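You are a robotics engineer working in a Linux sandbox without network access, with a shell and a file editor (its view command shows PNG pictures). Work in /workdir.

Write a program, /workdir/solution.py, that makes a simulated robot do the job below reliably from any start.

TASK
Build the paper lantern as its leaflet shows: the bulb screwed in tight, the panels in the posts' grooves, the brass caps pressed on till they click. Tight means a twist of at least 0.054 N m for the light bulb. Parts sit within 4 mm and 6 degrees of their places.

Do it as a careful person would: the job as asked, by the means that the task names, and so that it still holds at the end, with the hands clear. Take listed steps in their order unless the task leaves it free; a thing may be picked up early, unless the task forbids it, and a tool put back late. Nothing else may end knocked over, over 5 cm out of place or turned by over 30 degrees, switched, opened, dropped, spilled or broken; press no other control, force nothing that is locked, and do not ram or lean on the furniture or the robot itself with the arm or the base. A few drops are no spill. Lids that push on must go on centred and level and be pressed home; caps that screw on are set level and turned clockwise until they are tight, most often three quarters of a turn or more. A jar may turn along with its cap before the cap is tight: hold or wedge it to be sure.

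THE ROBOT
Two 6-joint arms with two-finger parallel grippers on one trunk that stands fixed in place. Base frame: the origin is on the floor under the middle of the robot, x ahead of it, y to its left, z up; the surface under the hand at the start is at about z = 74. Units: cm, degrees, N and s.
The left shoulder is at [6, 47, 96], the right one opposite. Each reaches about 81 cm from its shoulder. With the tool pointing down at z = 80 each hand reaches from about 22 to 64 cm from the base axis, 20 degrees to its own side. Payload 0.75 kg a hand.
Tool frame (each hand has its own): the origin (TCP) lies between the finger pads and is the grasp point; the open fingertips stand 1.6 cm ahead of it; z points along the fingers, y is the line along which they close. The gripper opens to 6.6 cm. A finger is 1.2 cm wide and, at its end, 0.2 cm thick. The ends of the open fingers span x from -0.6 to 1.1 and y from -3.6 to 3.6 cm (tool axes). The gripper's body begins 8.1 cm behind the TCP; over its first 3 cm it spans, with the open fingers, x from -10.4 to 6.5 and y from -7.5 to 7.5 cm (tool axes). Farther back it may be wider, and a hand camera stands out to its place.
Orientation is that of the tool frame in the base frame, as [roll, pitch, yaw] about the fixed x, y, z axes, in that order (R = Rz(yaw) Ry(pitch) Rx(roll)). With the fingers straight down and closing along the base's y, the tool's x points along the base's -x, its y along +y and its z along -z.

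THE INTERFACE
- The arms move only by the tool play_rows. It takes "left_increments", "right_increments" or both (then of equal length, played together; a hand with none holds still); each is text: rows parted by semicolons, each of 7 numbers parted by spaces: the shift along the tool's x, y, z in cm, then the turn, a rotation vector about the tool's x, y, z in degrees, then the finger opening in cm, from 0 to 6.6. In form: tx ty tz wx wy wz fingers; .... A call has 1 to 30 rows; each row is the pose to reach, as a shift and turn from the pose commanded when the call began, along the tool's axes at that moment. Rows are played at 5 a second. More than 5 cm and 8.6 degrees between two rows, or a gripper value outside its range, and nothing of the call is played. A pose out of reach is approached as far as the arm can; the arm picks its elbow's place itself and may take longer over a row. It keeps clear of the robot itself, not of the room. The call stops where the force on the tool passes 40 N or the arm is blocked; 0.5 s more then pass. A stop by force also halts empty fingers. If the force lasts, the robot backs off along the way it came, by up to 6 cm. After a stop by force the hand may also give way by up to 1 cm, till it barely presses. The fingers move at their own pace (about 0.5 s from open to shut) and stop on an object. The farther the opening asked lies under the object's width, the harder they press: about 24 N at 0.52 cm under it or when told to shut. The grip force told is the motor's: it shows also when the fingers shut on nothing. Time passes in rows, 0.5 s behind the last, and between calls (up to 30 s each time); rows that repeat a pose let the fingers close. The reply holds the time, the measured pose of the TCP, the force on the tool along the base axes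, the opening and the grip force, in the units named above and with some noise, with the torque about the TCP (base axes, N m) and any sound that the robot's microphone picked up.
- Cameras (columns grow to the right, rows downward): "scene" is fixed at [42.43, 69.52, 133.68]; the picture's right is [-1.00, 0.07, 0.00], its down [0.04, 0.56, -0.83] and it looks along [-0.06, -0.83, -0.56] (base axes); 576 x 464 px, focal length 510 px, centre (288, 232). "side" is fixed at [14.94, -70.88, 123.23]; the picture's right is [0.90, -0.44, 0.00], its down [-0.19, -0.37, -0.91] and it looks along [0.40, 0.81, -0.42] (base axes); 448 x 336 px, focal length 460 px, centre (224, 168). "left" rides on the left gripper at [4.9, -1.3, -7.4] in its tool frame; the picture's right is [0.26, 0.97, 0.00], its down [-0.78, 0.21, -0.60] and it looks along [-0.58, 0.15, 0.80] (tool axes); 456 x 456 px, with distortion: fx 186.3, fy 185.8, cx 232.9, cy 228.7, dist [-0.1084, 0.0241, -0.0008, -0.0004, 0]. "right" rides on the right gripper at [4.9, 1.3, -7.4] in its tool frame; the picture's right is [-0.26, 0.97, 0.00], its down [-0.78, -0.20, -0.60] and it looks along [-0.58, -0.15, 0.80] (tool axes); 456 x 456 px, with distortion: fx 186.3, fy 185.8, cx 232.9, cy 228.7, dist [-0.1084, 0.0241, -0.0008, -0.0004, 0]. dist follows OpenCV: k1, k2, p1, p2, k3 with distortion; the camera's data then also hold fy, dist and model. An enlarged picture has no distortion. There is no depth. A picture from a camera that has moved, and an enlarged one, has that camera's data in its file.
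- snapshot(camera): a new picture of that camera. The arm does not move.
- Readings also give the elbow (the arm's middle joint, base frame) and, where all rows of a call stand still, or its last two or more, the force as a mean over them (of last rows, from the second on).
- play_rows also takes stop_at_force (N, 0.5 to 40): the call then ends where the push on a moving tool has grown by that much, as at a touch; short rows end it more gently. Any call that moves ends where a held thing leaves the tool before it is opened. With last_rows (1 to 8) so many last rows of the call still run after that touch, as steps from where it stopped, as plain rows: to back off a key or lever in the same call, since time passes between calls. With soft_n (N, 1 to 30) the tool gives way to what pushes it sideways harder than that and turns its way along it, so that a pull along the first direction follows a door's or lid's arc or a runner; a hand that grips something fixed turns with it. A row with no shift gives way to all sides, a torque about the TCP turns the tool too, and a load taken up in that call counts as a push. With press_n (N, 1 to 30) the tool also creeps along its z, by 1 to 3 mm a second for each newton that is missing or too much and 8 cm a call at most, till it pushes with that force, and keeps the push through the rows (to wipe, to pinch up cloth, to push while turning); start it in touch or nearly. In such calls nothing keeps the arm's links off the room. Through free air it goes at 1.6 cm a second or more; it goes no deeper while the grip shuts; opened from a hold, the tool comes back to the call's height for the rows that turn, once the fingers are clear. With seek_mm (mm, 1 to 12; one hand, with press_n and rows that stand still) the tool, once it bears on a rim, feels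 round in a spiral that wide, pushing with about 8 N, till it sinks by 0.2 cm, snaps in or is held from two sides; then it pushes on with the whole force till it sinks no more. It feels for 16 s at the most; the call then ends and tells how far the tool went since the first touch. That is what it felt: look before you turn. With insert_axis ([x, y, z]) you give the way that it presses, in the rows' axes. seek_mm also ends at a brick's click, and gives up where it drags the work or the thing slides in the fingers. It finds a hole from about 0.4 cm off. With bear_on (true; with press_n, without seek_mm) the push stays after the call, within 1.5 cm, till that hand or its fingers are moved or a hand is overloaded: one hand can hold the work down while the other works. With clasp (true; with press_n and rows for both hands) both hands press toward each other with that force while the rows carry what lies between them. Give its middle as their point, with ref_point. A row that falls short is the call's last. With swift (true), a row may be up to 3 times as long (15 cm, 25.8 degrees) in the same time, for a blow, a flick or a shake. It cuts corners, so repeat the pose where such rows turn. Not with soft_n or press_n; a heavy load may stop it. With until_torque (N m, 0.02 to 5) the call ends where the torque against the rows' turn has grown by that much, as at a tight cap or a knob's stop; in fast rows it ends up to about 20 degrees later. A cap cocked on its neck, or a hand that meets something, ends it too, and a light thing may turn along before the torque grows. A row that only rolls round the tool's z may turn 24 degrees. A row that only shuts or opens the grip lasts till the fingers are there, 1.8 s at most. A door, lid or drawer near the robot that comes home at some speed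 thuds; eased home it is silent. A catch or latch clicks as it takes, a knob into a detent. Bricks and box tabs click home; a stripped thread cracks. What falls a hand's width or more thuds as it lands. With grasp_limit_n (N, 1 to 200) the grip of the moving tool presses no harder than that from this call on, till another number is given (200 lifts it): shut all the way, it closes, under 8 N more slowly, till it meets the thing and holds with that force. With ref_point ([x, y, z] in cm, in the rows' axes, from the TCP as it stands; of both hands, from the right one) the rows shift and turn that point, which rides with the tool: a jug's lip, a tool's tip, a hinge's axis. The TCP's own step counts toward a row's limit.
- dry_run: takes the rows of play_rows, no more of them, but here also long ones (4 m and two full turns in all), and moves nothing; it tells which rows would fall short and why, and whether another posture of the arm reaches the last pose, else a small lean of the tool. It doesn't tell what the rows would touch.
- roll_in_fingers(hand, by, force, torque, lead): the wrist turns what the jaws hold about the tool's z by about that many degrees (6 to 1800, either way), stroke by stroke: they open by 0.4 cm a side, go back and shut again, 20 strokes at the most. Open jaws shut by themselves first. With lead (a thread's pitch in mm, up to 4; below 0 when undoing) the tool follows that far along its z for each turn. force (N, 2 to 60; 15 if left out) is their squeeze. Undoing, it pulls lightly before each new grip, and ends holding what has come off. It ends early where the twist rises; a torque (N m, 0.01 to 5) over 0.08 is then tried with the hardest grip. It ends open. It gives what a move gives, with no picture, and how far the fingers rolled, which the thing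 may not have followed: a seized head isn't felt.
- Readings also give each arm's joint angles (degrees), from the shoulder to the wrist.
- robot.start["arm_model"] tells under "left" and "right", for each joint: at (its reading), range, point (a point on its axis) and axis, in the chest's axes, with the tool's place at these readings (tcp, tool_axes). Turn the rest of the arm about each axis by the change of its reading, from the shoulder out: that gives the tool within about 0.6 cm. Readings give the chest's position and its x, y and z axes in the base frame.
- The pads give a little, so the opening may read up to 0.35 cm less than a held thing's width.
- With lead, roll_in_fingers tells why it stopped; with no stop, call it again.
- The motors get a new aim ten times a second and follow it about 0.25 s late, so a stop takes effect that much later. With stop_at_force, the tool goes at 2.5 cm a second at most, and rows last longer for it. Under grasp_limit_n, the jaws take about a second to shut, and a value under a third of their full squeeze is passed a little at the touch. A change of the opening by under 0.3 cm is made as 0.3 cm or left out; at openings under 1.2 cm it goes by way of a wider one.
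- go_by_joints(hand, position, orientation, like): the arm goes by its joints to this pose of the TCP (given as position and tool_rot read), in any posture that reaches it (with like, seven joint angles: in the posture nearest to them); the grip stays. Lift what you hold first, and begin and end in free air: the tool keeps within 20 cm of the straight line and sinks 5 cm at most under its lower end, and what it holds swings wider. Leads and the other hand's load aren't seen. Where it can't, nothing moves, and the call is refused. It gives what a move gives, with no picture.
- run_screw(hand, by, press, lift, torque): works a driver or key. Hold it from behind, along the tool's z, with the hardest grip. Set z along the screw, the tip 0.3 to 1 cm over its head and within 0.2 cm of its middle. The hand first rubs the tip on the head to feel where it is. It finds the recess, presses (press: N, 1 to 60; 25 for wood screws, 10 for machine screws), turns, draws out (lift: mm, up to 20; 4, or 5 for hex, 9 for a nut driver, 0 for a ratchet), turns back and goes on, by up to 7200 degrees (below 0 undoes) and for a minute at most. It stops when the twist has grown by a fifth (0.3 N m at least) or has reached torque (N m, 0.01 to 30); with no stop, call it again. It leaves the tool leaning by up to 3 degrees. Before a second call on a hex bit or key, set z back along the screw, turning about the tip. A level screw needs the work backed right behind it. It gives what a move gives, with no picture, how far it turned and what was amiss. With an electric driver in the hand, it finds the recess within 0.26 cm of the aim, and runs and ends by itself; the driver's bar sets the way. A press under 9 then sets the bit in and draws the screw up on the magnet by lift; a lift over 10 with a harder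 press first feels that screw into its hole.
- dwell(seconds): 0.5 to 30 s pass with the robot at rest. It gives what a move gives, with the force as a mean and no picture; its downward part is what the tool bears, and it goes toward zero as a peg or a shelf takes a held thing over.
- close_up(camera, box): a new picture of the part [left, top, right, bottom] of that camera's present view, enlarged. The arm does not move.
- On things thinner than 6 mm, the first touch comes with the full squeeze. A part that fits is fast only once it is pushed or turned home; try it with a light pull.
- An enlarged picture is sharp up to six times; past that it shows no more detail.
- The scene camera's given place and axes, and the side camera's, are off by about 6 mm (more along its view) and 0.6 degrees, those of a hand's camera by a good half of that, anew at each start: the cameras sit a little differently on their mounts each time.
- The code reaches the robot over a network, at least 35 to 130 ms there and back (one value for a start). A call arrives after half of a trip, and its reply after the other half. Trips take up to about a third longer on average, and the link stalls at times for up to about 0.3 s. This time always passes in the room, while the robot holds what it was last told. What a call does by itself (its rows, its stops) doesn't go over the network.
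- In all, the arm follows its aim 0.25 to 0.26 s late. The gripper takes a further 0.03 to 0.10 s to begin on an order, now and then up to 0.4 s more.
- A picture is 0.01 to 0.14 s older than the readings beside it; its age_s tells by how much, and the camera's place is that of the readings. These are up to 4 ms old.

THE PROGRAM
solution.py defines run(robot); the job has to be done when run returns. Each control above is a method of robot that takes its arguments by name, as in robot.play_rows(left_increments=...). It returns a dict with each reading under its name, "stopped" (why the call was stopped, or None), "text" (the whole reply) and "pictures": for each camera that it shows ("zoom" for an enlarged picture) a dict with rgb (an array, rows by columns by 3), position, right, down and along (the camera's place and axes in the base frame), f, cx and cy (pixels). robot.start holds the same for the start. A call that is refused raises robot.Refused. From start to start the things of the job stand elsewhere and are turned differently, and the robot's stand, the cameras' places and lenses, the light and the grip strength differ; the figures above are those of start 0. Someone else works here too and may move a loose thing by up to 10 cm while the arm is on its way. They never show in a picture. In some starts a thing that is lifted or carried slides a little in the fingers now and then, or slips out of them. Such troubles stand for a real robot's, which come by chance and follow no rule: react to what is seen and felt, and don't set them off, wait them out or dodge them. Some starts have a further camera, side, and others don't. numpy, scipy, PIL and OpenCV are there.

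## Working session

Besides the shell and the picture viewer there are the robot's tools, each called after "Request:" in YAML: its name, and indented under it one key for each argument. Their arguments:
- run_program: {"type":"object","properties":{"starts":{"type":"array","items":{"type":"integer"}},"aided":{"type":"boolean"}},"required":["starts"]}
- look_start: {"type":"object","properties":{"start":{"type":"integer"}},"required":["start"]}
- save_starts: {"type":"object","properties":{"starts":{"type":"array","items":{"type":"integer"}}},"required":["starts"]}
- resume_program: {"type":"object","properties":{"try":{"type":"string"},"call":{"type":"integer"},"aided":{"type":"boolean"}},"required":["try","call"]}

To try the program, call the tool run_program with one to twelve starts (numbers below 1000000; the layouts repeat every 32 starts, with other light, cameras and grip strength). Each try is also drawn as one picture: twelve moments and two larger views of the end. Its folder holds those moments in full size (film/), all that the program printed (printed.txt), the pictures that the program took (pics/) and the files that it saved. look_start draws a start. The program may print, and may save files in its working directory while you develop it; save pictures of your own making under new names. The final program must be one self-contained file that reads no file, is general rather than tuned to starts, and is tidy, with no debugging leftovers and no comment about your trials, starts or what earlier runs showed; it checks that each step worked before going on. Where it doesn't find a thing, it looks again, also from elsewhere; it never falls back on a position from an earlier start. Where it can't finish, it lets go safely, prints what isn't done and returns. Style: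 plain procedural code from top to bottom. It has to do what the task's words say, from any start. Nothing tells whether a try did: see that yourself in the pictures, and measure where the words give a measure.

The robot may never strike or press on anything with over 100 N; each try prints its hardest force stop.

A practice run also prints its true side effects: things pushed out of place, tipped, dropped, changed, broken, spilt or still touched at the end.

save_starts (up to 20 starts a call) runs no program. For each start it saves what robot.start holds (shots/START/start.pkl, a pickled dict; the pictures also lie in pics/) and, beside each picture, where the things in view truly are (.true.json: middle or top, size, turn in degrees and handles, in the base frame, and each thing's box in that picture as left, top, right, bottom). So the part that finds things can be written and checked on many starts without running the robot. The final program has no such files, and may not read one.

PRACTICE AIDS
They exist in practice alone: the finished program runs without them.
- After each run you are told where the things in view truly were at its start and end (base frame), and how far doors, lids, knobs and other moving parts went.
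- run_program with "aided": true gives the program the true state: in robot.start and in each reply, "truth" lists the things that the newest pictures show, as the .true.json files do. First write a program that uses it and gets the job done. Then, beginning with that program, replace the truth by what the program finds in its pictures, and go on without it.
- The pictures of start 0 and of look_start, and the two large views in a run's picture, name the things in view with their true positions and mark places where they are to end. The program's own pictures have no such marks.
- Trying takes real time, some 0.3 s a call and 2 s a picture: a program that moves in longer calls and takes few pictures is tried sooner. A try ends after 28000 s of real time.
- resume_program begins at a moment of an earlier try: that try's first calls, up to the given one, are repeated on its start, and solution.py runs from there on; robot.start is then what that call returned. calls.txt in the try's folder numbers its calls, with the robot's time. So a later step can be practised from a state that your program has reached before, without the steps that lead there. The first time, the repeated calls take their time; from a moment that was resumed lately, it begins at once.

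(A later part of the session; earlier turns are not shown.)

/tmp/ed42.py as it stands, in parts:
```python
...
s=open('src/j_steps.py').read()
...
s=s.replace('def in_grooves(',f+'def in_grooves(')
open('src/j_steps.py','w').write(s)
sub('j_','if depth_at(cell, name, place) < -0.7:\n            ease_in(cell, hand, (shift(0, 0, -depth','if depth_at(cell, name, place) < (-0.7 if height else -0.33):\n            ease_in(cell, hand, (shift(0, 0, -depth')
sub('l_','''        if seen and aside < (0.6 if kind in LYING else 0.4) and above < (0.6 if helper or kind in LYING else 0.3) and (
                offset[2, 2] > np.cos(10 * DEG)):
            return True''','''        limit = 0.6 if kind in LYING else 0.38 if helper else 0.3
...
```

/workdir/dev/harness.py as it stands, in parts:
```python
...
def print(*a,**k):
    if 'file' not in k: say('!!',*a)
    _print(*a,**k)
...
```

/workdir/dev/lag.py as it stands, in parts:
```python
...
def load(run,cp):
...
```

View /tmp/m.png

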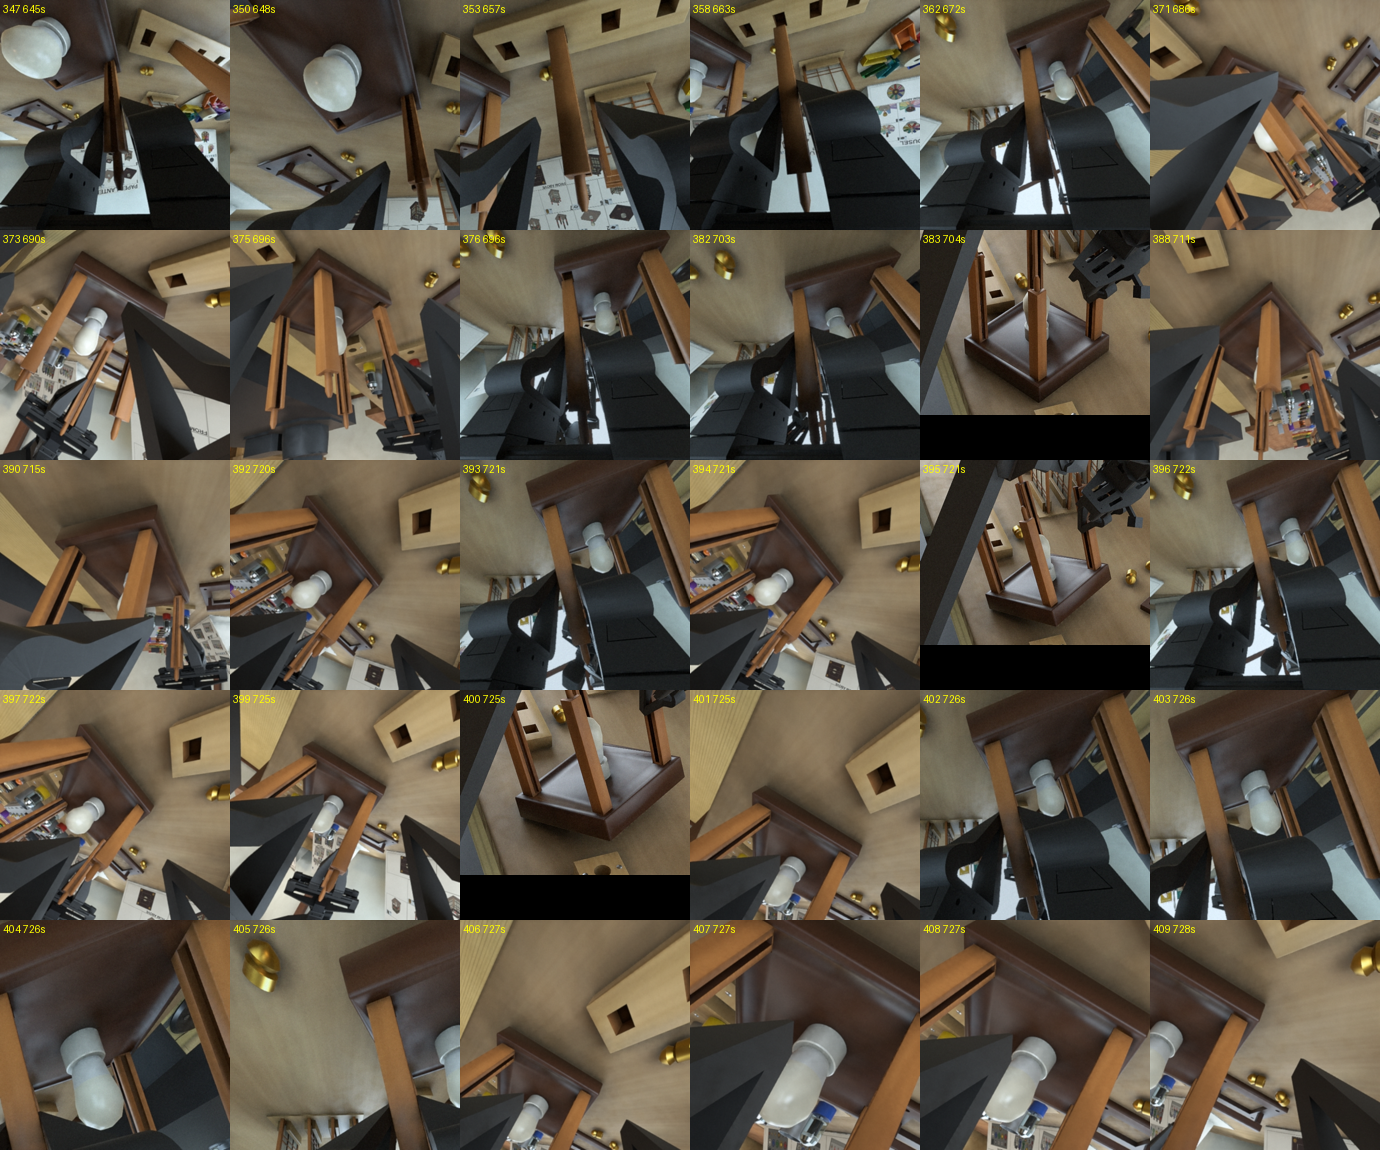

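```bash
cd /workdir && cat > dev/pv.py <<'E'
import glob,json,os,sys
from PIL import Image,ImageDraw
run,cols,size=sys.argv[1],int(sys.argv[2]),int(sys.argv[3])
L=[l.split() for l in open('/workdir/runs/%s/calls.txt'%run).read().splitlines()]
cu=[(int(l[0]),float(l[1])) for l in L if l[3] in('close_up','snapshot')]
ps=sorted((p for p in glob.glob('runs/%s/pics/*.png'%run) if not os.path.basename(p).startswith('000')),key=lambda p:int(os.path.basename(p).split('_')[0]))
want=[int(a) for a in sys.argv[4:]]
sel=[(c,p) for c,p in zip(cu,ps) if c[0] in want]
o=Image.new('RGB',(cols*size,-(-len(sel)//cols)*size))
for i,(c,p) in enumerate(sel):
    m=Image.open(p).convert('RGB'); k=size/max(m.size); m=m.resize((int(m.width*k),int(m.height*k)),Image.LANCZOS); ImageDraw.Draw(m).text((3,3),'%d %.0fs'%c,fill=(255,255,0)); o.paste(m,(size*(i%cols),size*(i//cols))); print(c,p)
o.save('/tmp/m.png')
E
python3 dev/pv.py 054_start170 2 620 362 376 382 383; sed -n '/^def edge_on/,/^def imagine_look/p' src/f_looking.py; sed -n '/^def sharpen/,$p' src/f_looking.py; sed -n '/^def post_shape/,/^def panel_shape/p;/^def base_shape/,/^def post_shape/p' src/b_shapes.py; sed -n '/^def post_place/,/^def panel_place/p' src/h_grips.py; grep -c SLIP runs/053_start*/log.txt; grep SLIP runs/053_start*/log.txt | cut -c1-170 | head -30
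```

```text
(362, 672.5) runs/054_start170/pics/404_zoom.png
(376, 696.4) runs/054_start170/pics/419_zoom.png
(382, 703.3) runs/054_start170/pics/425_zoom.png
(383, 703.7) runs/054_start170/pics/426_zoom.png
def edge_on(cell, camera, name):
    """From 0 to 1, how nearly a camera looks along a held panel, and so cannot tell how it sits in the fingers."""
    across = abs(unit(relation(cell, name, camera)[0][:3, 3])[1])
    return max(1 - 2 * across, 0) * (kind_of(name) == "panel" and may_slide(cell, name))


def measure_slip(cell, view, name):
    """Tries whether a held part has slid down, which its long edges do not show, or a panel has swung far round.

    If so, improves the estimates and gives the match's quality.
    """
    pose, _, spread, hiding = sighting(cell, view["camera"], name)
    held, options = cell["poses"][name], []
    slides = [(shift(0, 0, -way), doubt((0, 0, 0.25 * (way > 0)), 0)) for way in (0, 0.7, 1.4, 2.1)]
    swings = [(inverse(held) @ turn_y(angle * DEG) @ held, leeway_of(cell, name))
              for angle in range(-60, 61, 20) if kind_of(name) == "panel"]
    for guesses in (slides, swings):
        for move, play in [] if options else guesses:
            fit = match_shape(view, shape_of(name), pose @ move, spread + play,
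                              [(inverse(move) @ body, boxes) for body, boxes in hiding])
            if fit and fit["quality"] > (0.55 if play.any() else LEAST_QUALITY):
                options.append(((fit["agree"] - 0.3).sum() - fit["surprise"] - 6 * play.any(), move, play, fit))
    _, move, play, fit = max(options, key=lambda option: option[0], default=(0, *slides[0], None))
    if not play.any():
        return None
    cell["poses"][name] = held @ move
    loosen(cell, name, play)
    absorb(cell, *sighting(cell, view["camera"], name)[1:3], fit["information"], fit["twist"])
    return fit["quality"]


def look(cell, camera, names, points):
    """Measures the parts in one picture of the points. Gives each part's quality."""
    view, qualities = take_view(cell, camera, points), {}
    for name in names:
        if kind_of(name) == "cap" and cell["parents"][name] != "frame" and camera.split()[0] in HANDS:
            check_ends(cell, view, name)
        slipped = may_slide(cell, name) and edge_on(cell, camera, name) < 0.6 and measure_slip(cell, view, name)
        qualities[name] = slipped or measure(cell, view, name, leeway_of(cell, name))
    return qualities


# ---------------------------------------------------------------- choosing where to look from

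def imagine_view(cell, camera, points):
    lens, box = cell["lenses"][camera], zoom_box(cell, camera, points)
    scale = lens["size"][0] / (box[2] - box[0])
    return dict(lens, focal=lens["focal"] * scale, centre=(lens["centre"] - box[:2]) * scale)


def imagine_look(cell, camera, names, points):
def sharpen(cell, name, against, points, tolerance, names, helper=None, keep_off=(), rounds=4, without=()):
    """Looks at the named parts till some points of one are known well against another frame.

    The helper is a hand that may go elsewhere to look. Gives each part's best quality, None if it was hidden.
    """
    qualities, used = dict.fromkeys(names), set(without)
    border = 2.0 if may_slide(cell, name) else 0.6
    for done in range(rounds):
        before = point_doubt(cell, against, name, points)
        if qualities[name] is not None and before < tolerance:
            break
        shown = round_about(np.concatenate([corners_of(cell, part) for part in names]), border)
        options = [(camera, None) for camera in cell["lenses"] if camera not in used]
        if helper:
            middle = apply(pose_of(cell, name), points).mean(0)
            options += [(helper + " camera", q) for q in viewpoints(cell, helper, middle, (14, 34), 3, keep_off, 20)]
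        worth = []
        for camera, q in options:
            draft = copy_of(cell) if q is None else imagine_at(cell, helper, q)
            count = imagine_look(draft, camera, names, shown)[names.index(name)]
            after = point_doubt(draft, against, name, points)
            gain = np.log(max(before, 0.8 * tolerance) / max(after, 0.8 * tolerance))
            effort = 0 if q is None else 0.15 + joint_travel(cell, helper, q) / 400
            first_sight = 0.4 * min(count / 150, 1) * (count >= 30) - 2 * edge_on(draft, camera, name) * (done == 0)
            worth.append(gain + first_sight * (qualities[name] is None) - effort)
        if not options or (done and max(worth) < 0.05):
            break
        camera, q = options[np.argmax(worth)]
        if q is None or go_look(cell, helper, q):
            used.add(camera)
            for part, quality in look(cell, camera, names, shown).items():
                qualities[part] = quality if qualities[part] is None else max(qualities[part], quality or 0)
    return qualities
def base_shape():
    lines = prism(7.0 * CORNERS, 0.035, 2.71) + circle(0, 0, SOCKET_TOP, 0.935)
    for corner in CORNERS:
        lines += outline(np.c_[PITCH * corner + 0.84 * CORNERS, [BASE_TOP] * 4], Z)
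    socket = [(1.59, BASE_TOP), (1.59, SOCKET_TOP - 0.05), (0.9, SOCKET_TOP - 0.05)]
    return make_shape(lines, [block(7, 7, 0, BASE_TOP - 0.03)], socket, [block(1.5, 1.5, BASE_TOP, SOCKET_TOP)])


def post_shape(grooved=True):
def post_shape(grooved=True):
    """The grooves face the post's own +x and +y."""
    half = [(0.8, -0.8)] + grooved * [(0.8, -0.303), (0.4, -0.303), (0.4, 0.303), (0.8, 0.303)]
    section = half + [(0.8, 0.8)] + [(y, x) for x, y in half[::-1]] + [(-0.8, -0.8)]
    pin = [(0.355, POST_SHOULDER), (0.355, 17.1), (0.164, POST_TIP), (0, POST_TIP)]
    return make_shape(prism(section, 0, POST_SHOULDER), [block(0.8, 0.8, 0, POST_SHOULDER)], pin,
                      [block(0.33, 0.33, POST_SHOULDER, POST_TIP)])


def panel_shape():
def post_place(corner):
    """A post at a corner, its grooves facing its neighbours."""
    return shift(*PITCH * CORNERS[corner], HOLE_FLOOR) @ turn_z(np.pi + corner * np.pi / 2)


def panel_place(side, flip=0, along=0, across=0, height=0, swing=0, end=1):
runs/053_start147/log.txt:1
runs/053_start148/log.txt:0
runs/053_start149/log.txt:1
runs/053_start150/log.txt:0
runs/053_start151/log.txt:1
runs/053_start152/log.txt:0
runs/053_start153/log.txt:0
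runs/053_start154/log.txt:1
runs/053_start155/log.txt:1
runs/053_start160/log.txt:2
runs/053_start161/log.txt:1
runs/053_start162/log.txt:3
runs/053_start147/log.txt:[281 530s]    see 281 right post 4 q0.76 SLIP [-0.35  0.08 -0.2 ] [ 0.3  2.1 -0.2]
runs/053_start149/log.txt:[346 652s]    see 346 right panel 3 q0.87 SLIP [-0.09  0.   -0.08] [0.  0.1 0. ]
runs/053_start151/log.txt:[297 586s]    see 297 right panel 2 q0.65 SLIP [ 0.1   0.05 -0.63] [ 0.3 -0.3 -0.3]
runs/053_start154/log.txt:[309 610s]    see 309 right panel 3 q0.66 SLIP [-0.12  0.05 -0.62] [ 0.2  1.2 -0.7]
runs/053_start155/log.txt:[223 478s]    see 223 left post 4 q0.81 SLIP [ 0.52 -0.11 -0.66] [-0.6 -4.   0.2]
runs/053_start160/log.txt:[310 540s]    see 310 left post 2 q0.91 SLIP [ 0.72 -0.03 -0.93] [-0.2 -6.7 -0.2]
runs/053_start160/log.txt:[323 564s]    see 323 right post 2 q0.71 SLIP [ 0.33 -0.   -0.09] [-0.1 -1.3 -1.2]
runs/053_start161/log.txt:[308 595s]    see 308 left post 4 q0.75 SLIP [-0.02  1.01  0.04] [8.6 0.1 0.5]
runs/053_start162/log.txt:[222 404s]    see 222 left post 3 q0.73 SLIP [0.05 0.09 0.04] [ 0.7 -0.4  0.1]
runs/053_start162/log.txt:[288 517s]    see 288 left post 4 q0.80 SLIP [ 0.47  0.39 -0.31] [ 1.5 -1.9  0.5]
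runs/053_start162/log.txt:[336 629s]    see 336 right panel 3 q0.66 SLIP [ 0.03  0.   -0.62] [-0.  -0.4 -0.4]
```

View /tmp/m.png

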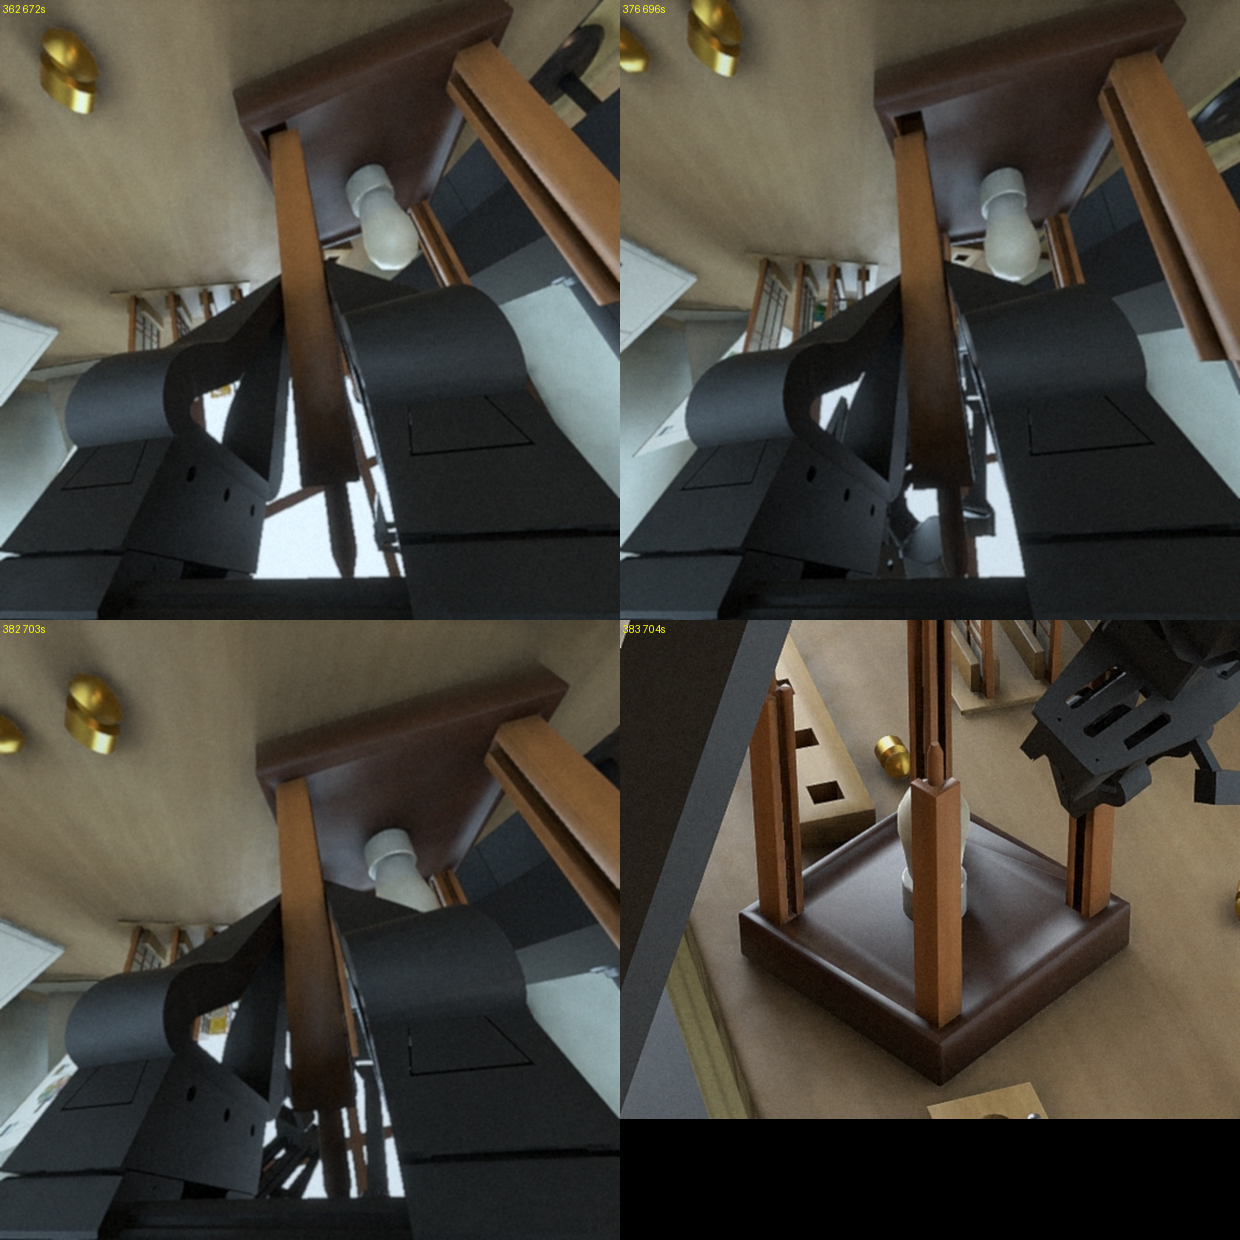

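```bash
cd /workdir && python3 - <<'E'
import json,numpy as np
np.set_printoptions(precision=2,suppress=True)
C=np.eye(4); C[:3,0]=[-.26,.97,0];C[:3,1]=[-.78,-.2,-.6];C[:3,2]=[-.58,-.15,.8];C[:3,3]=[4.9,1.3,-7.4]
for n in (404,419,425):
    j=json.load(open(f'runs/054_start170/pics/{n}_zoom.json'))
    P=np.eye(4);P[:3,0]=j['right'];P[:3,1]=j['down'];P[:3,2]=j['along'];P[:3,3]=j['position']
    T=P@np.linalg.inv(C); print(n,T[:3,3],T[:3,2],T[:3,1])
E
grep -n "HOLE_FLOOR\|BASE_TOP" src/b_shapes.py | head -3; ./lg 053_start160 | grep -n -A22 "set_post" | sed -n '1,50p' | cut -c1-190; sed -n '/^def depth_at/,/^def /p' src/j_steps.py; sed -n '/^def push/,/^def borne/p' src/e_motion.py
```

```text
404 [ 40.87 -12.07  87.02] [-0.41  0.44 -0.8 ] [-0.85 -0.49  0.17]
419 [ 39.58 -12.28  87.16] [-0.27  0.53 -0.8 ] [-0.87 -0.5  -0.04]
425 [ 39.87 -11.61  84.29] [-0.27  0.39 -0.88] [-0.86 -0.5   0.04]
9:BASE_TOP, HOLE_FLOOR, SOCKET_TOP = 2.8, 0.8, 4.78
13:POST_TOP = HOLE_FLOOR + POST_SHOULDER
56:        lines += outline(np.c_[PITCH * corner + 0.84 * CORNERS, [BASE_TOP] * 4], Z)
def depth_at(cell, name, place):
    """How far the origin of a part lies below a place."""
    return -(inverse(place) @ pose_of(cell, name))[2, 3]


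def set_bulb(cell, name, _):
def push(cell, hand, steps, pace=0.8, **options):
    """Goes on from the last goal through tool poses, each with a force that the hand exerts if it is held there."""
    qs = [posture(shoulder(cell, hand), tool) for tool, _ in steps]
    way = [q + give(cell, hand, link_poses(shoulder(cell, hand), q), force) for q, (_, force) in zip(qs, steps)]
    return follow(cell, hand, [cell["arms"][hand]["goal"]] + way, pace, **options)


def borne(cell, hand):
```

```bash
cd /workdir && cat lg; ./lg 053_start160 | awk '/post/{f=1} f' | sed -n '12,60p' | cut -c1-200
```

```text
#!/bin/bash
# lg RUN [see] : the log of a run, without the ordinary sightings
for f in /workdir/runs/$1*/log.txt; do echo "== $f"; if [ -n "$2" ]; then cat $f; else awk '!/   see /||/REJECTED|WIDER/' $f; fi | sed 's/np.float64//g' | cut -c1-230; done
[72 159s]    see 72 scene bulb q0.26 n108 s3 REJECTED [ 0.12 -0.4   0.63] [-10.4  -0.6   1.8]
[72 159s]    see 72 scene bulb q0.15 n113 s2 REJECTED [-0.12  0.81 -0.62] [ 1.3  0.1 -0.1]
[72 159s]    see 72 scene bulb q0.20 n132 s7 REJECTED [-0.32  0.92 -1.65] [ 2.1  0.5 -0.4]
[72 159s]    see 72 scene bulb q0.27 n95 s3 REJECTED [-0.01 -0.69 -0.08] [ 4.3  1.2 -0.8]
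[72 159s]    see 72 scene bulb q0.18 n138 s3 REJECTED [-0.17 -0.24 -0.88] [-8.5  0.3  1.5]
[72 159s]    see 72 scene bulb q0.19 n121 s4 REJECTED [0.15 1.3  0.78] [11.1  0.4 -2.1]
[72 159s]   -> examine scene camera bulb [ 41.48 -22.06] True [ 42.28 -17.74  74.81] yaw -107.4 tilt 79.5
[73 159s]    see 73 scene frame q0.13 n950 s4 REJECTED [-0.54  0.55 -0.  ] [ -0.   -0.  -17.3]
[73 159s]    see 73 scene frame q0.06 n870 s2 REJECTED [-0.95 -0.96  0.  ] [-0.   0.   6.2]
[73 159s]    see 73 scene frame q0.08 n931 s2 REJECTED [-0.81  0.69  0.  ] [-0.1 -0.   6.4]
[73 159s]    see 73 scene frame q0.07 n946 s2 REJECTED [ 0.84  0.9  -0.  ] [ 0.  -0.   7.4]
[73 159s]   -> examine scene camera frame [ 54.46 -17.01] True [ 54.28 -17.3   74.  ] yaw 92.3 tilt 0.0
[74 159s]   -> examine scene camera cap 1 [32.39  1.41] False 
[75 159s]    see 75 scene cap 1 q0.37 n75 s1 REJECTED [-0.   -0.09  0.27] [ 0.7 -1.6  0. ]
[75 159s]    see 75 scene cap 1 q0.38 n73 s6 REJECTED [ 0.01 -0.44 -0.95] [-6.2  0.   0. ]
[75 159s]    see 75 scene cap 1 q0.41 n45 s1 REJECTED [ 0.38 -0.23  0.  ] [ 0.4  0.3 -0.2]
[75 159s]    see 75 scene cap 1 q0.31 n50 s1 REJECTED [ 0.   -0.06  0.34] [-4.2  0.3  0. ]
[75 159s]    see 75 scene cap 1 q0.37 n52 s5 REJECTED [0.01 0.27 0.69] [12.6 -0.5  0. ]
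[75 159s]    see 75 scene cap 1 q0.33 n75 s2 REJECTED [ 0.    0.3  -0.14] [-8.3 -0.5  0. ]
[75 159s]    see 75 scene cap 1 q0.37 n52 s7 REJECTED [ 0.01 -0.54  0.6 ] [11.5 -0.1 -0. ]
[75 159s]    see 75 scene cap 1 q0.39 n74 s2 REJECTED [ 0.   -0.02 -0.26] [ 1.4  2.4 -0. ]
[75 159s]    see 75 scene cap 1 q0.38 n55 s6 REJECTED [ 0.01 -1.12  0.02] [-4.2 -0.4  0. ]
[75 159s]   -> examine scene camera cap 1 [62.92 -6.47] True [63.53 -6.18 74.85] yaw -163.7 tilt 91.1
[77 159s]    see 77 side cap 2 q0.30 n105 s2 REJECTED [-0.02  0.33  0.43] [-3.5 -0.9 -0.1]
[77 159s]    see 77 side cap 2 q0.34 n85 s2 REJECTED [ 0.   -0.22  0.42] [-8.6 -0.5  0.4]
[77 159s]    see 77 side cap 2 q0.32 n86 s3 REJECTED [-0.01  0.42 -0.14] [ 0.2 -2.5 -0.1]
[77 159s]    see 77 side cap 2 q0.32 n95 s4 REJECTED [-0.    0.37  0.74] [3.9 1.1 0. ]
[77 159s]    see 77 side cap 2 q0.28 n105 s5 REJECTED [-0.01 -0.24  0.53] [10.2  2.   0. ]
[77 159s]    see 77 side cap 2 q0.33 n64 s2 REJECTED [0.01 0.53 0.25] [-0.1  1.7 -0. ]
[77 159s]    see 77 side cap 2 q0.28 n71 s14 REJECTED [0.01 0.44 1.26] [-10.8   2.9  -0. ]
[77 159s]    see 77 side cap 2 q0.39 n70 s2 REJECTED [ 0.    0.33 -0.1 ] [ 1.2 -2.7 -0. ]
[77 159s]    see 77 side cap 2 q0.29 n71 s6 REJECTED [-0.02 -0.61  0.49] [ 8.4 -0.9  0. ]
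[77 159s]    see 77 side cap 2 q0.29 n72 s2 REJECTED [-0.01  0.54  0.01] [-0.2 -1.6 -0.1]
[77 159s]   -> examine side camera cap 2 [32.38  1.91] True [31.05  1.63 74.86] yaw -15.2 tilt 86.5
[78 159s]    see 78 side cap 3 q0.41 n43 s1 REJECTED [-0.    0.08 -0.  ] [ 8.5 -0.5  0.1]
[78 159s]    see 78 side cap 3 q0.32 n65 s4 REJECTED [-0.    0.13  0.21] [-14.2  -0.6  -0. ]
[78 159s]    see 78 side cap 3 q0.33 n74 s3 REJECTED [ 0.02  0.7  -0.34] [ 2.8 -0.9  0. ]
[78 159s]    see 78 side cap 3 q0.24 n52 s2 REJECTED [ 0.01  0.04 -0.2 ] [-9.7  1.   0. ]
[78 159s]    see 78 side cap 3 q0.31 n43 s3 REJECTED [ 0.02 -0.29  0.72] [-3.6  0.7  0. ]
[78 159s]    see 78 side cap 3 q0.32 n46 s9 REJECTED [ 0.04 -0.92  0.72] [5.4 1.1 0. ]
[78 159s]    see 78 side cap 3 q0.35 n53 s1 REJECTED [ 0.01 -0.34  0.19] [-5.5 -1.  -0. ]
[78 159s]    see 78 side cap 3 q0.35 n62 s3 REJECTED [0.17 0.62 0.02] [ 0.5 -1.2 -4.1]
[78 159s]   -> examine side camera cap 3 [42.8  22.45] True [41.42 22.31 74.84] yaw 21.4 tilt 90.1
[79 159s]    see 79 side cap 4 q0.31 n113 s1 REJECTED [ 0.   -0.11 -0.27] [ 1.8 -0.7  0.1]
[79 159s]    see 79 side cap 4 q0.32 n83 s5 REJECTED [-0.02  0.23 -0.65] [ 0.8 -2.9 -0. ]
[79 159s]    see 79 side cap 4 q0.32 n77 s1 REJECTED [ 0.01 -0.26  0.26] [-0.3 -0.1  0.1]
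[79 159s]    see 79 side cap 4 q0.31 n89 s4 REJECTED [0.01 0.3  0.46] [11.7  2.5 -0.2]
[79 159s]    see 79 side cap 4 q0.30 n116 s5 REJECTED [0.01 1.   0.05] [3.9 1.6 0.2]
[79 159s]    see 79 side cap 4 q0.22 n103 s5 REJECTED [-0.02 -0.06  0.8 ] [9.3 0.4 0.1]
```

```bash
cd /workdir && awk '/^\[(30[0-9]|31[0-9]|32[0-9]) /' runs/053_start160/log.txt | grep -v " see " | sed 's/np.float64//g' | cut -c1-190 | head -32
```

```text
[301 518s]   -> is_seated post 4 0 True mm [0.3 0.1 0.7] deg [-0.4 -0.   0.8]
[301 518s] CHECKPOINT fit_next 4
[301 518s] ===== fit_next post
[301 518s] pick_up left post 2 lean 30 az 2 at [0.26 0.   9.65] [35.43 13.37 74.06] yaw 2.2 tilt 0.0
[310 540s]   -> line_up None sd 0.183 mm [362.2 132.3 774.2] deg [ 0.1 -6.7  1.7]
[310 540s]   -> pick_up width 1.52
[313 548s]   -> line_up base sd 0.045 mm [-51.6  53.   40.4] deg [  0.1  -8.8 -89.5]
[316 551s]   -> hover mm [-0.   0.7  0.7] deg [-0.1 -0.   0.1]
[317 553s]   -> ease_in mm [1.6 3.5 3.4] deg [ 0.6  0.  -0.6] F [-0.55  0.58 -1.2 ] read [ 5.9 -5.3  1. ]
[318 555s]   -> ease_in mm [2.6 3.7 6.4] deg [ 0.8 -0.4  0. ] F [-0.27  0.29 -1.5 ] read [-5.6  2.9  6.9]
[319 556s]   -> ease_in mm [-0.2  0.5 -0.1] deg [ 0.   0.1 -0.1] F [0. 0. 0.] read [ 0.3  0.5 -5.1]
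[329 577s]   -> line_up base sd 0.026 mm [-57.3  49.9  38.6] deg [ -9.1  -0.4 -90.2]
```

```bash
cd /workdir && cat > dev/post_stats.py <<'E'
import glob,re,numpy as np,sys
np.set_printoptions(precision=1,suppress=True,linewidth=200)
num=lambda s:np.array(s.split(),float)
rows=[]
for f in sorted(sum([glob.glob('runs/%s_*/log.txt'%r) for r in sys.argv[1:]],[])):
    on=False;cur=None
    for l in open(f):
        if '=====' in l: on='fit_next post' in l
        if not on or ' see ' in l: continue
        if '-> hover' in l: cur=dict(f=f[5:-8],n=l.split()[0][1:],e=[],lu=None,seat=None); rows.append(cur)
        elif cur is None: continue
        elif '-> ease_in' in l:
            m=re.findall(r'\[([^\]]*)\]',l); cur['e'].append((num(m[1]),num(m[2]),num(m[3]),num(m[4])))
        elif '-> line_up base' in l and len(cur['e']) and abs(cur['e'][-1][2][2]+3)<.01 and cur['lu'] is None:
            m=re.findall(r'\[([^\]]*)\]',l); cur['lu']=(num(m[1]),num(m[2]))
        elif 'is_seated' in l: cur['seat']=l.split('is_seated')[1].strip()
rows=[r for r in rows if len(r['e'])>=3]
print(len(rows),'attempts', sum(r['seat'] is not None for r in rows),'let go')
z=np.array([r['lu'][0][2]-8 for r in rows if r['lu']]); print('final z pct',np.percentile(z,[0,1,5,50,95,99,100]))
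xy=np.array([np.hypot(*(np.abs(r['lu'][0][:2])-54)) for r in rows if r['lu']]); print('final xy pct',np.percentile(xy,[50,95,99,100]))
t=np.array([np.hypot(*r['lu'][1][:2]) for r in rows if r['lu']]); print('tilt pct',np.percentile(t,[50,95,99,100]))
print('2nd step z of those let go',np.percentile([15+r['e'][1][0][2] for r in rows if r['seat']],[0,5,50,95,100]))
print('2nd step z of aborted',np.sort([15+r['e'][1][0][2] for r in rows if not r['seat']]))
for r in rows:
    if r['lu'] and (not r['seat'] or abs(r['lu'][0][2]-8)>3): print(r['f'],r['n'],[round(e[0][2],1) for e in r['e']],r['lu'],r['seat'],r['e'][-1][3])
E
python3 dev/post_stats.py 034 036 044 045 046 047 048 053 | sed 's/np.float64//g; s/array//g' | cut -c1-220
```

```text
478 attempts 370 let go
final z pct [-2.1 -0.7 -0.1  1.   2.3  3.5  5.4]
final xy pct [ 0.9  3.1  4.7 31.5]
tilt pct [ 1.1  2.6  3.9 20.2]
2nd step z of those let go [ 7.6 10.  11.8 14.5 16.3]
2nd step z of aborted [12.8 12.9 13.5 16.6 16.7 16.9 16.9 17.  17.2 17.2 17.7 18.  18.  18.1 18.1 18.2 18.3 18.3 18.4 18.4 18.7 18.7 18.8 19.  19.2 19.4 19.4 19.6 19.7 19.8 19.8 19.9 20.  20.  20.  20.1 20.1 20.1 20.1
 20.3 20.3 20.3 20.4 20.4 20.4 20.4 20.5 20.5 20.5 20.5 20.6 20.6 20.6 20.6 20.7 20.7 20.7 20.7 20.7 20.7 20.8 20.8 20.8 20.8 20.9 20.9 20.9 20.9 20.9 20.9 21.  21.1 21.1 21.2 21.2 21.2 21.2 21.3
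 21.3 21.4 21.4 21.5 21.6 21.6 21.7 21.7 21.8 21.9 22.2 22.3 22.5 23.  23.  23.1 23.4 23.4 23.4 23.8 24.  24.3 24.6 24.6 25.  25.1 26.  26.2 27.5 28.9]
034_start46 280 [(-2.9), (-4.1), (-2.5), (0.9)] (([55.3, 51.7, 11.2]), ([   1. ,   -4.1, -178.8])) post 4 0 True mm [-0.2  0.1  1.3] deg [-0.8  0.3  0.5] [-0.6 -0.7  8.2]
044_start49 236 [(3.9), (-2.2), (-2.1), (2.2), (0.2)] (([-54.1,  54.3,  13. ]), ([  0.1,   0.4, -90.9])) None [ 1.1  0.1 -5.6]
044_start53 258 [(1.8), (-2.6), (-0.2), (3.2)] (([-55.8,  52.2,  11.2]), ([ -1. ,  -0.2, -90.2])) post 1 1 True mm [-0.1 -0.4  1.7] deg [ 0.3 -0.7 -1.3] [-2.3 -3.5 10.6]
044_start59 198 [(-1.2), (-2.4), (-2.4), (0.8)] (([ 51.8, -57.6,  11.2]), ([-0.4, -0.9, 88.6])) post 3 3 True mm [-1.2  0.4  0.9] deg [-0.2  0.1  1.4] [ 1.2 -1.8 10.6]
046_start118 196 [(-1.1), (-1.5), (-2.4), (0.6), (0.9)] (([55.6, 54.2, 13.4]), ([   2.5,    0.8, -179.4])) None [ 2.7  3.9 -2.7]
047_start133 244 [(-4.8), (-7.3), (-3.9), (1.9)] (([-85.5, -52.8,  11.3]), ([-0.6, 20.2,  1.2])) post 4 2 False mm [0. 0. 0.] deg [0. 0. 0.] [ 1.9  3.1 10.8]
053_start148 303 [(2.2), (1.1), (2.1), (2.5)] (([56.8, 54.1, 11.5]), ([ -2.7,  -0.3, 179.2])) post 2 0 True mm [0.2 0.1 1.4] deg [ 0.1 -0.1  1.1] [ 0.9 -0.4  8.5]
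053_start161 256 [(0.2), (-1.9), (1.2), (3.1)] (([54.7, 54.1, 11.5]), ([ -3. ,   0.2, 179.2])) post 1 0 True mm [0.  0.1 0.3] deg [-0.1 -1.  -0.1] [ 2.   1.4 10. ]
053_start162 310 [(1.3), (-3.0), (-2.4), (1.7)] (([53.6, 54.3, 11.5]), ([  0.5,   1.6, 179.6])) post 2 0 True mm [ 0.  -0.1  1.9] deg [ 0.5 -0.1 -0.1] [-3.3  3.1 11. ]
```

```bash
cd /workdir && sed -n '/^def racks_shape/,/^def finger/p' src/b_shapes.py | head -40; grep -n "^SLOTS\|^RESTS\|^RISE\|^LIFT\|^BACK\|^WEIGHT\|^LYING" -A2 src/*.py | cut -c1-170; sed -n '/^def lift_for/,/^def ease_of/p;/^def ease(/,/^def as_if/p' src/h_grips.py; sed -n '/^def loose_bodies/,/^def finely/p' src/e_motion.py; cat dev/e14.py; sed -n '/^def restore/,/^def /p;/^def from_view/,/^def /p' dev/*.py | head -50
```

```text
def racks_shape():
    """The racks of the posts and the panels. They are known by the outlines of what stands in them."""
    lines, solid = [], []
    for name, place in SLOTS.items():
        half, top = ((0.8, 0.8), POST_SHOULDER) if "post" in name else ((0.25, PANEL_HALF), PANEL_HEIGHT + 0.4)
        lines += prism(place[:2, 3] + CORNERS * half, 2.2, top)
        solid.append((np.r_[place[:2, 3] - half, 0], np.r_[place[:2, 3] + half, top]))
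    wood = [block(2.05, 10.6, 0, 2.2), ((9.9, -1, 0), (26.1, 10, 0.4)), ((10.8, 0.5, 0.4), (25.2, 8.5, 2.5))]
    return dict(make_shape(lines, solid), boxes=np.array(wood))


def cap_shape():
    profile = [(0, 0), (0.76, 0), (0.85, 0.09), (0.85, 1.19), (0.6, 1.39), (0.85, 1.85), (0.62, 2.34), (0.05, 2.71),
               (0, 2.71)]
    return make_shape(circle(0, 0, 0, 0.49, -Z), [], profile, [block(0.8, 0.8, 0, 2.6)])


def bulb_shape():
    profile = [(0, 0), (0.3, 0.07), (0.62, 0.3), (0.78, 0.55), (0.78, 1.76), (1.14, 1.76), (1.29, 2.3), (1.47, 3.63),
               (1.74, 4.87), (1.74, 5.84), (1.25, 6.9), (0.45, 7.33), (0, 7.38)]
    return make_shape([], [], profile, [block(0.75, 0.75, 0, 1.76), block(1.35, 1.35, 1.76, 3.6),
                                        block(1.65, 1.65, 3.6, 7.2)])


SHAPES = {"base": base_shape(), "post": post_shape(), "panel": panel_shape(), "frame": frame_shape(),
          "cap": cap_shape(), "bulb": bulb_shape(), "racks": racks_shape()}
PLAIN_POST = post_shape(False)
GROOVE_LINE = make_shape([((0.8, 0, 2.5), (0.8, 0, POST_SHOULDER - 0.3), X, X)], [])


def kind_of(name):
    return name.rstrip("0123456789 ")


def shape_of(name):
    return SHAPES[kind_of(name)]


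# ---------------------------------------------------------------- the shape of an arm

src/b_shapes.py:15:SLOTS = {**{f"post {k + 1}": shift(0, y, 0) for k, y in enumerate((-7.8, -2.6, 2.6, 7.8))},
src/b_shapes.py-16-         **{f"panel {k + 1}": flat_pose(x, 4.5, np.pi / 2, 0.4) for k, x in enumerate((12, 16, 20, 24))}}
src/b_shapes.py-17-
--
src/g_finding.py:10:LYING = {"cap": shift(-1.35, 0, 0.85) @ turn_y(90 * DEG), "bulb": shift(-3.6, 0, 0.8) @ turn_y(79 * DEG)}
src/g_finding.py-11-
src/g_finding.py-12-
--
src/h_grips.py:7:BACK, SPARE, LIFT = 4.5, 0.9, 4.5
src/h_grips.py-8-LAST_RESORT = 15.0
src/h_grips.py-9-SLANT = {"bulb": 0.55, "panel": 0.3, "frame": 0.55, "cap": 0.12}
--
src/h_grips.py:193:RISE = {"bulb": LIFT, "post": LIFT, "panel": OVER_PINS, "frame": LIFT, "cap": 3.0}
src/h_grips.py-194-
src/h_grips.py-195-
--
src/i_handling.py:5:WEIGHT = {"frame": 1.0, "base": 6.5}
src/i_handling.py-6-RELAY_COST = 3.5
src/i_handling.py-7-TABLE_EDGE = -8.0
src/i_handling.py:8:RESTS = {"cap": np.r_[turn_z(all_round(12)) @ LYING["cap"], turn_z(all_round(12))],
src/i_handling.py-9-         "bulb": turn_z(all_round(12)) @ LYING["bulb"], "frame": turn_z(all_round(12))}
src/i_handling.py-10-
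def ease(cell, hand, name, places, state, before, rise=LIFT, most=1200):
    """For each place of a part and each grip, how easily a hand comes and goes there, added to an ease before.

    Only the most promising at each place are tried for room; with most = 0, what stands in the way is disregarded.
    """
    grips, widths = GRIPS[kind_of(name)][state], GRIPS[kind_of(name)]["width"]
    if holder_of(cell, name):
        grips, widths = inverse(cell["poses"][name])[None], np.array([cell["arms"][hand]["width"]])
    result = np.zeros((len(places), len(grips))) + before
    slant, down = np.abs(places[:, 2, :3] @ grips[:, :3, 1].T), places[:, 2, :3] @ grips[:, :3, 2].T < -0.2
    level = slant < (0.6 if len(grips) == 1 else SLANT.get(kind_of(name), 0.12))
    place, grip = np.nonzero(np.isfinite(result) & down & level)
    batches = np.array_split(np.array([place, grip]), len(place) // 5000 + 1, axis=1)
    least_elbow = 25 * DEG if state == "taken" else 35 * DEG
    reach = np.concatenate([reach_ease(cell, hand, places[at] @ grips[by], rise, least_elbow) for at, by in batches])
    score = result[place, grip] + reach - (slant[place, grip] / 0.25) ** 2
    best = np.lexsort((-score, place))
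    best = best[np.isfinite(score[best])]
    rank = np.arange(len(best)) - np.searchsorted(place[best], place[best])
    best = best[np.argsort(2 * np.log1p(rank) - score[best])][:30 * most or None]
    free = np.full(len(best), 1.5)
    if most:
        free = passing_room(cell, hand, name, places[place[best]] @ grips[grip[best]], widths[grip[best]], rise, most)
    best, free = best[free > -0.3], free[free > -0.3]
    result[:] = -np.inf
    result[place[best], grip[best]] = score[best] - (np.maximum(1.2 - free, 0) / 0.6) ** 2 - LAST_RESORT * (free < 0.1)
    return result


def as_if_loose(cell, name):
def lift_for(cell, name):
    """How far a part has to be lifted to be free."""
    return RISE[kind_of(name)] if cell["parents"][name] == "base" else LIFT


def ease_of_taking(cell, hand, name):
def loose_bodies(cell, without=()):
    return [(pose_of(cell, name), shape_of(name)["boxes"]) for name in parts(cell)
            if name not in without and cell["parents"][name] not in without and not holder_of(cell, name)]


def room(cell, without=(), more=()):
    """The boxes of everything but the arms."""
    return box_list(GROUND + cell["scenery"] + cell["ceiling"] + loose_bodies(cell, without) + list(more))


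def other_arm(cell, hand):
    return grown(arm_at(cell, OTHER[hand], joints(cell, OTHER[hand])), 2.0)


# ---------------------------------------------------------------- finding a way

JOINT_REACH = np.array([45, 45, 35, 20, 22, 12])


def finely(way, step=1.0):
exec(open('/workdir/dev/s_full.py').read())
def from_view(robot,run,n):
    cell,_=loadview(run,n);DEV['n']=n;cell['robot']=robot;note(cell,robot.start);return cell
def go(robot):
    t=robot.start['time_s'];say('time',t)
    if abs(t-634.5)<2 and robot.start['left_width']<1:
        cell=from_view(robot,'048_start143',335);name='panel 2'
        k=int(pose_of(cell,name)[:3,0]@seat(cell,panel_place(1))[:3,0]<0)
        ok=lower_panel(cell,'left',1,GOALS['panel'][1][k]);say('lowered',ok)
        rise=OVER_PINS+0.7-height_over_base(cell,name)
        ease_in(cell,'left',(shift(0,0,rise)@pose_of(cell,name),0*Z),pace=1.0)
    elif abs(t-647)<2:
        cell=restore(robot,'/workdir/runs/048_start143/cp_0345.pkl');del cell['fitted']['panel',1]
    elif abs(t-634.5)<2:
        cell=from_view(robot,'048_start145',340)
        line_up(cell,'right',None,shape_of('panel 2')['boxes'][0],0.25)
    elif abs(t-657)<2:
        cell=from_view(robot,'048_start145',352);name='panel 2'
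        say(in_grooves(cell,'right',cell['bound for']))
        rise=OVER_PINS+0.7-height_over_base(cell,name)
        ease_in(cell,'right',(shift(0,0,rise)@pose_of(cell,name),0*Z),pace=1.0)
    persist(cell,fit_next,'panel')
    park(cell)
run=guarded(go)
def from_view(robot,run,n):
    cell,_=loadview(run,n);DEV['n']=n;cell['robot']=robot;note(cell,robot.start);return cell
def go(robot):
def restore(robot,path):
    n,label,cell=pickle.load(open(path,'rb'));DEV['n']=n;cell['robot']=robot;cell.setdefault('rested',{});note(cell,robot.start)
    for h in HANDS:
        a=cell['arms'][h];a.setdefault('lift',0)
        if 'goal' not in a: a['goal']=joints(cell,h);a['trim']=np.zeros(6)
    return cell
_take_view=take_view
def take_view(cell,camera,points):
```

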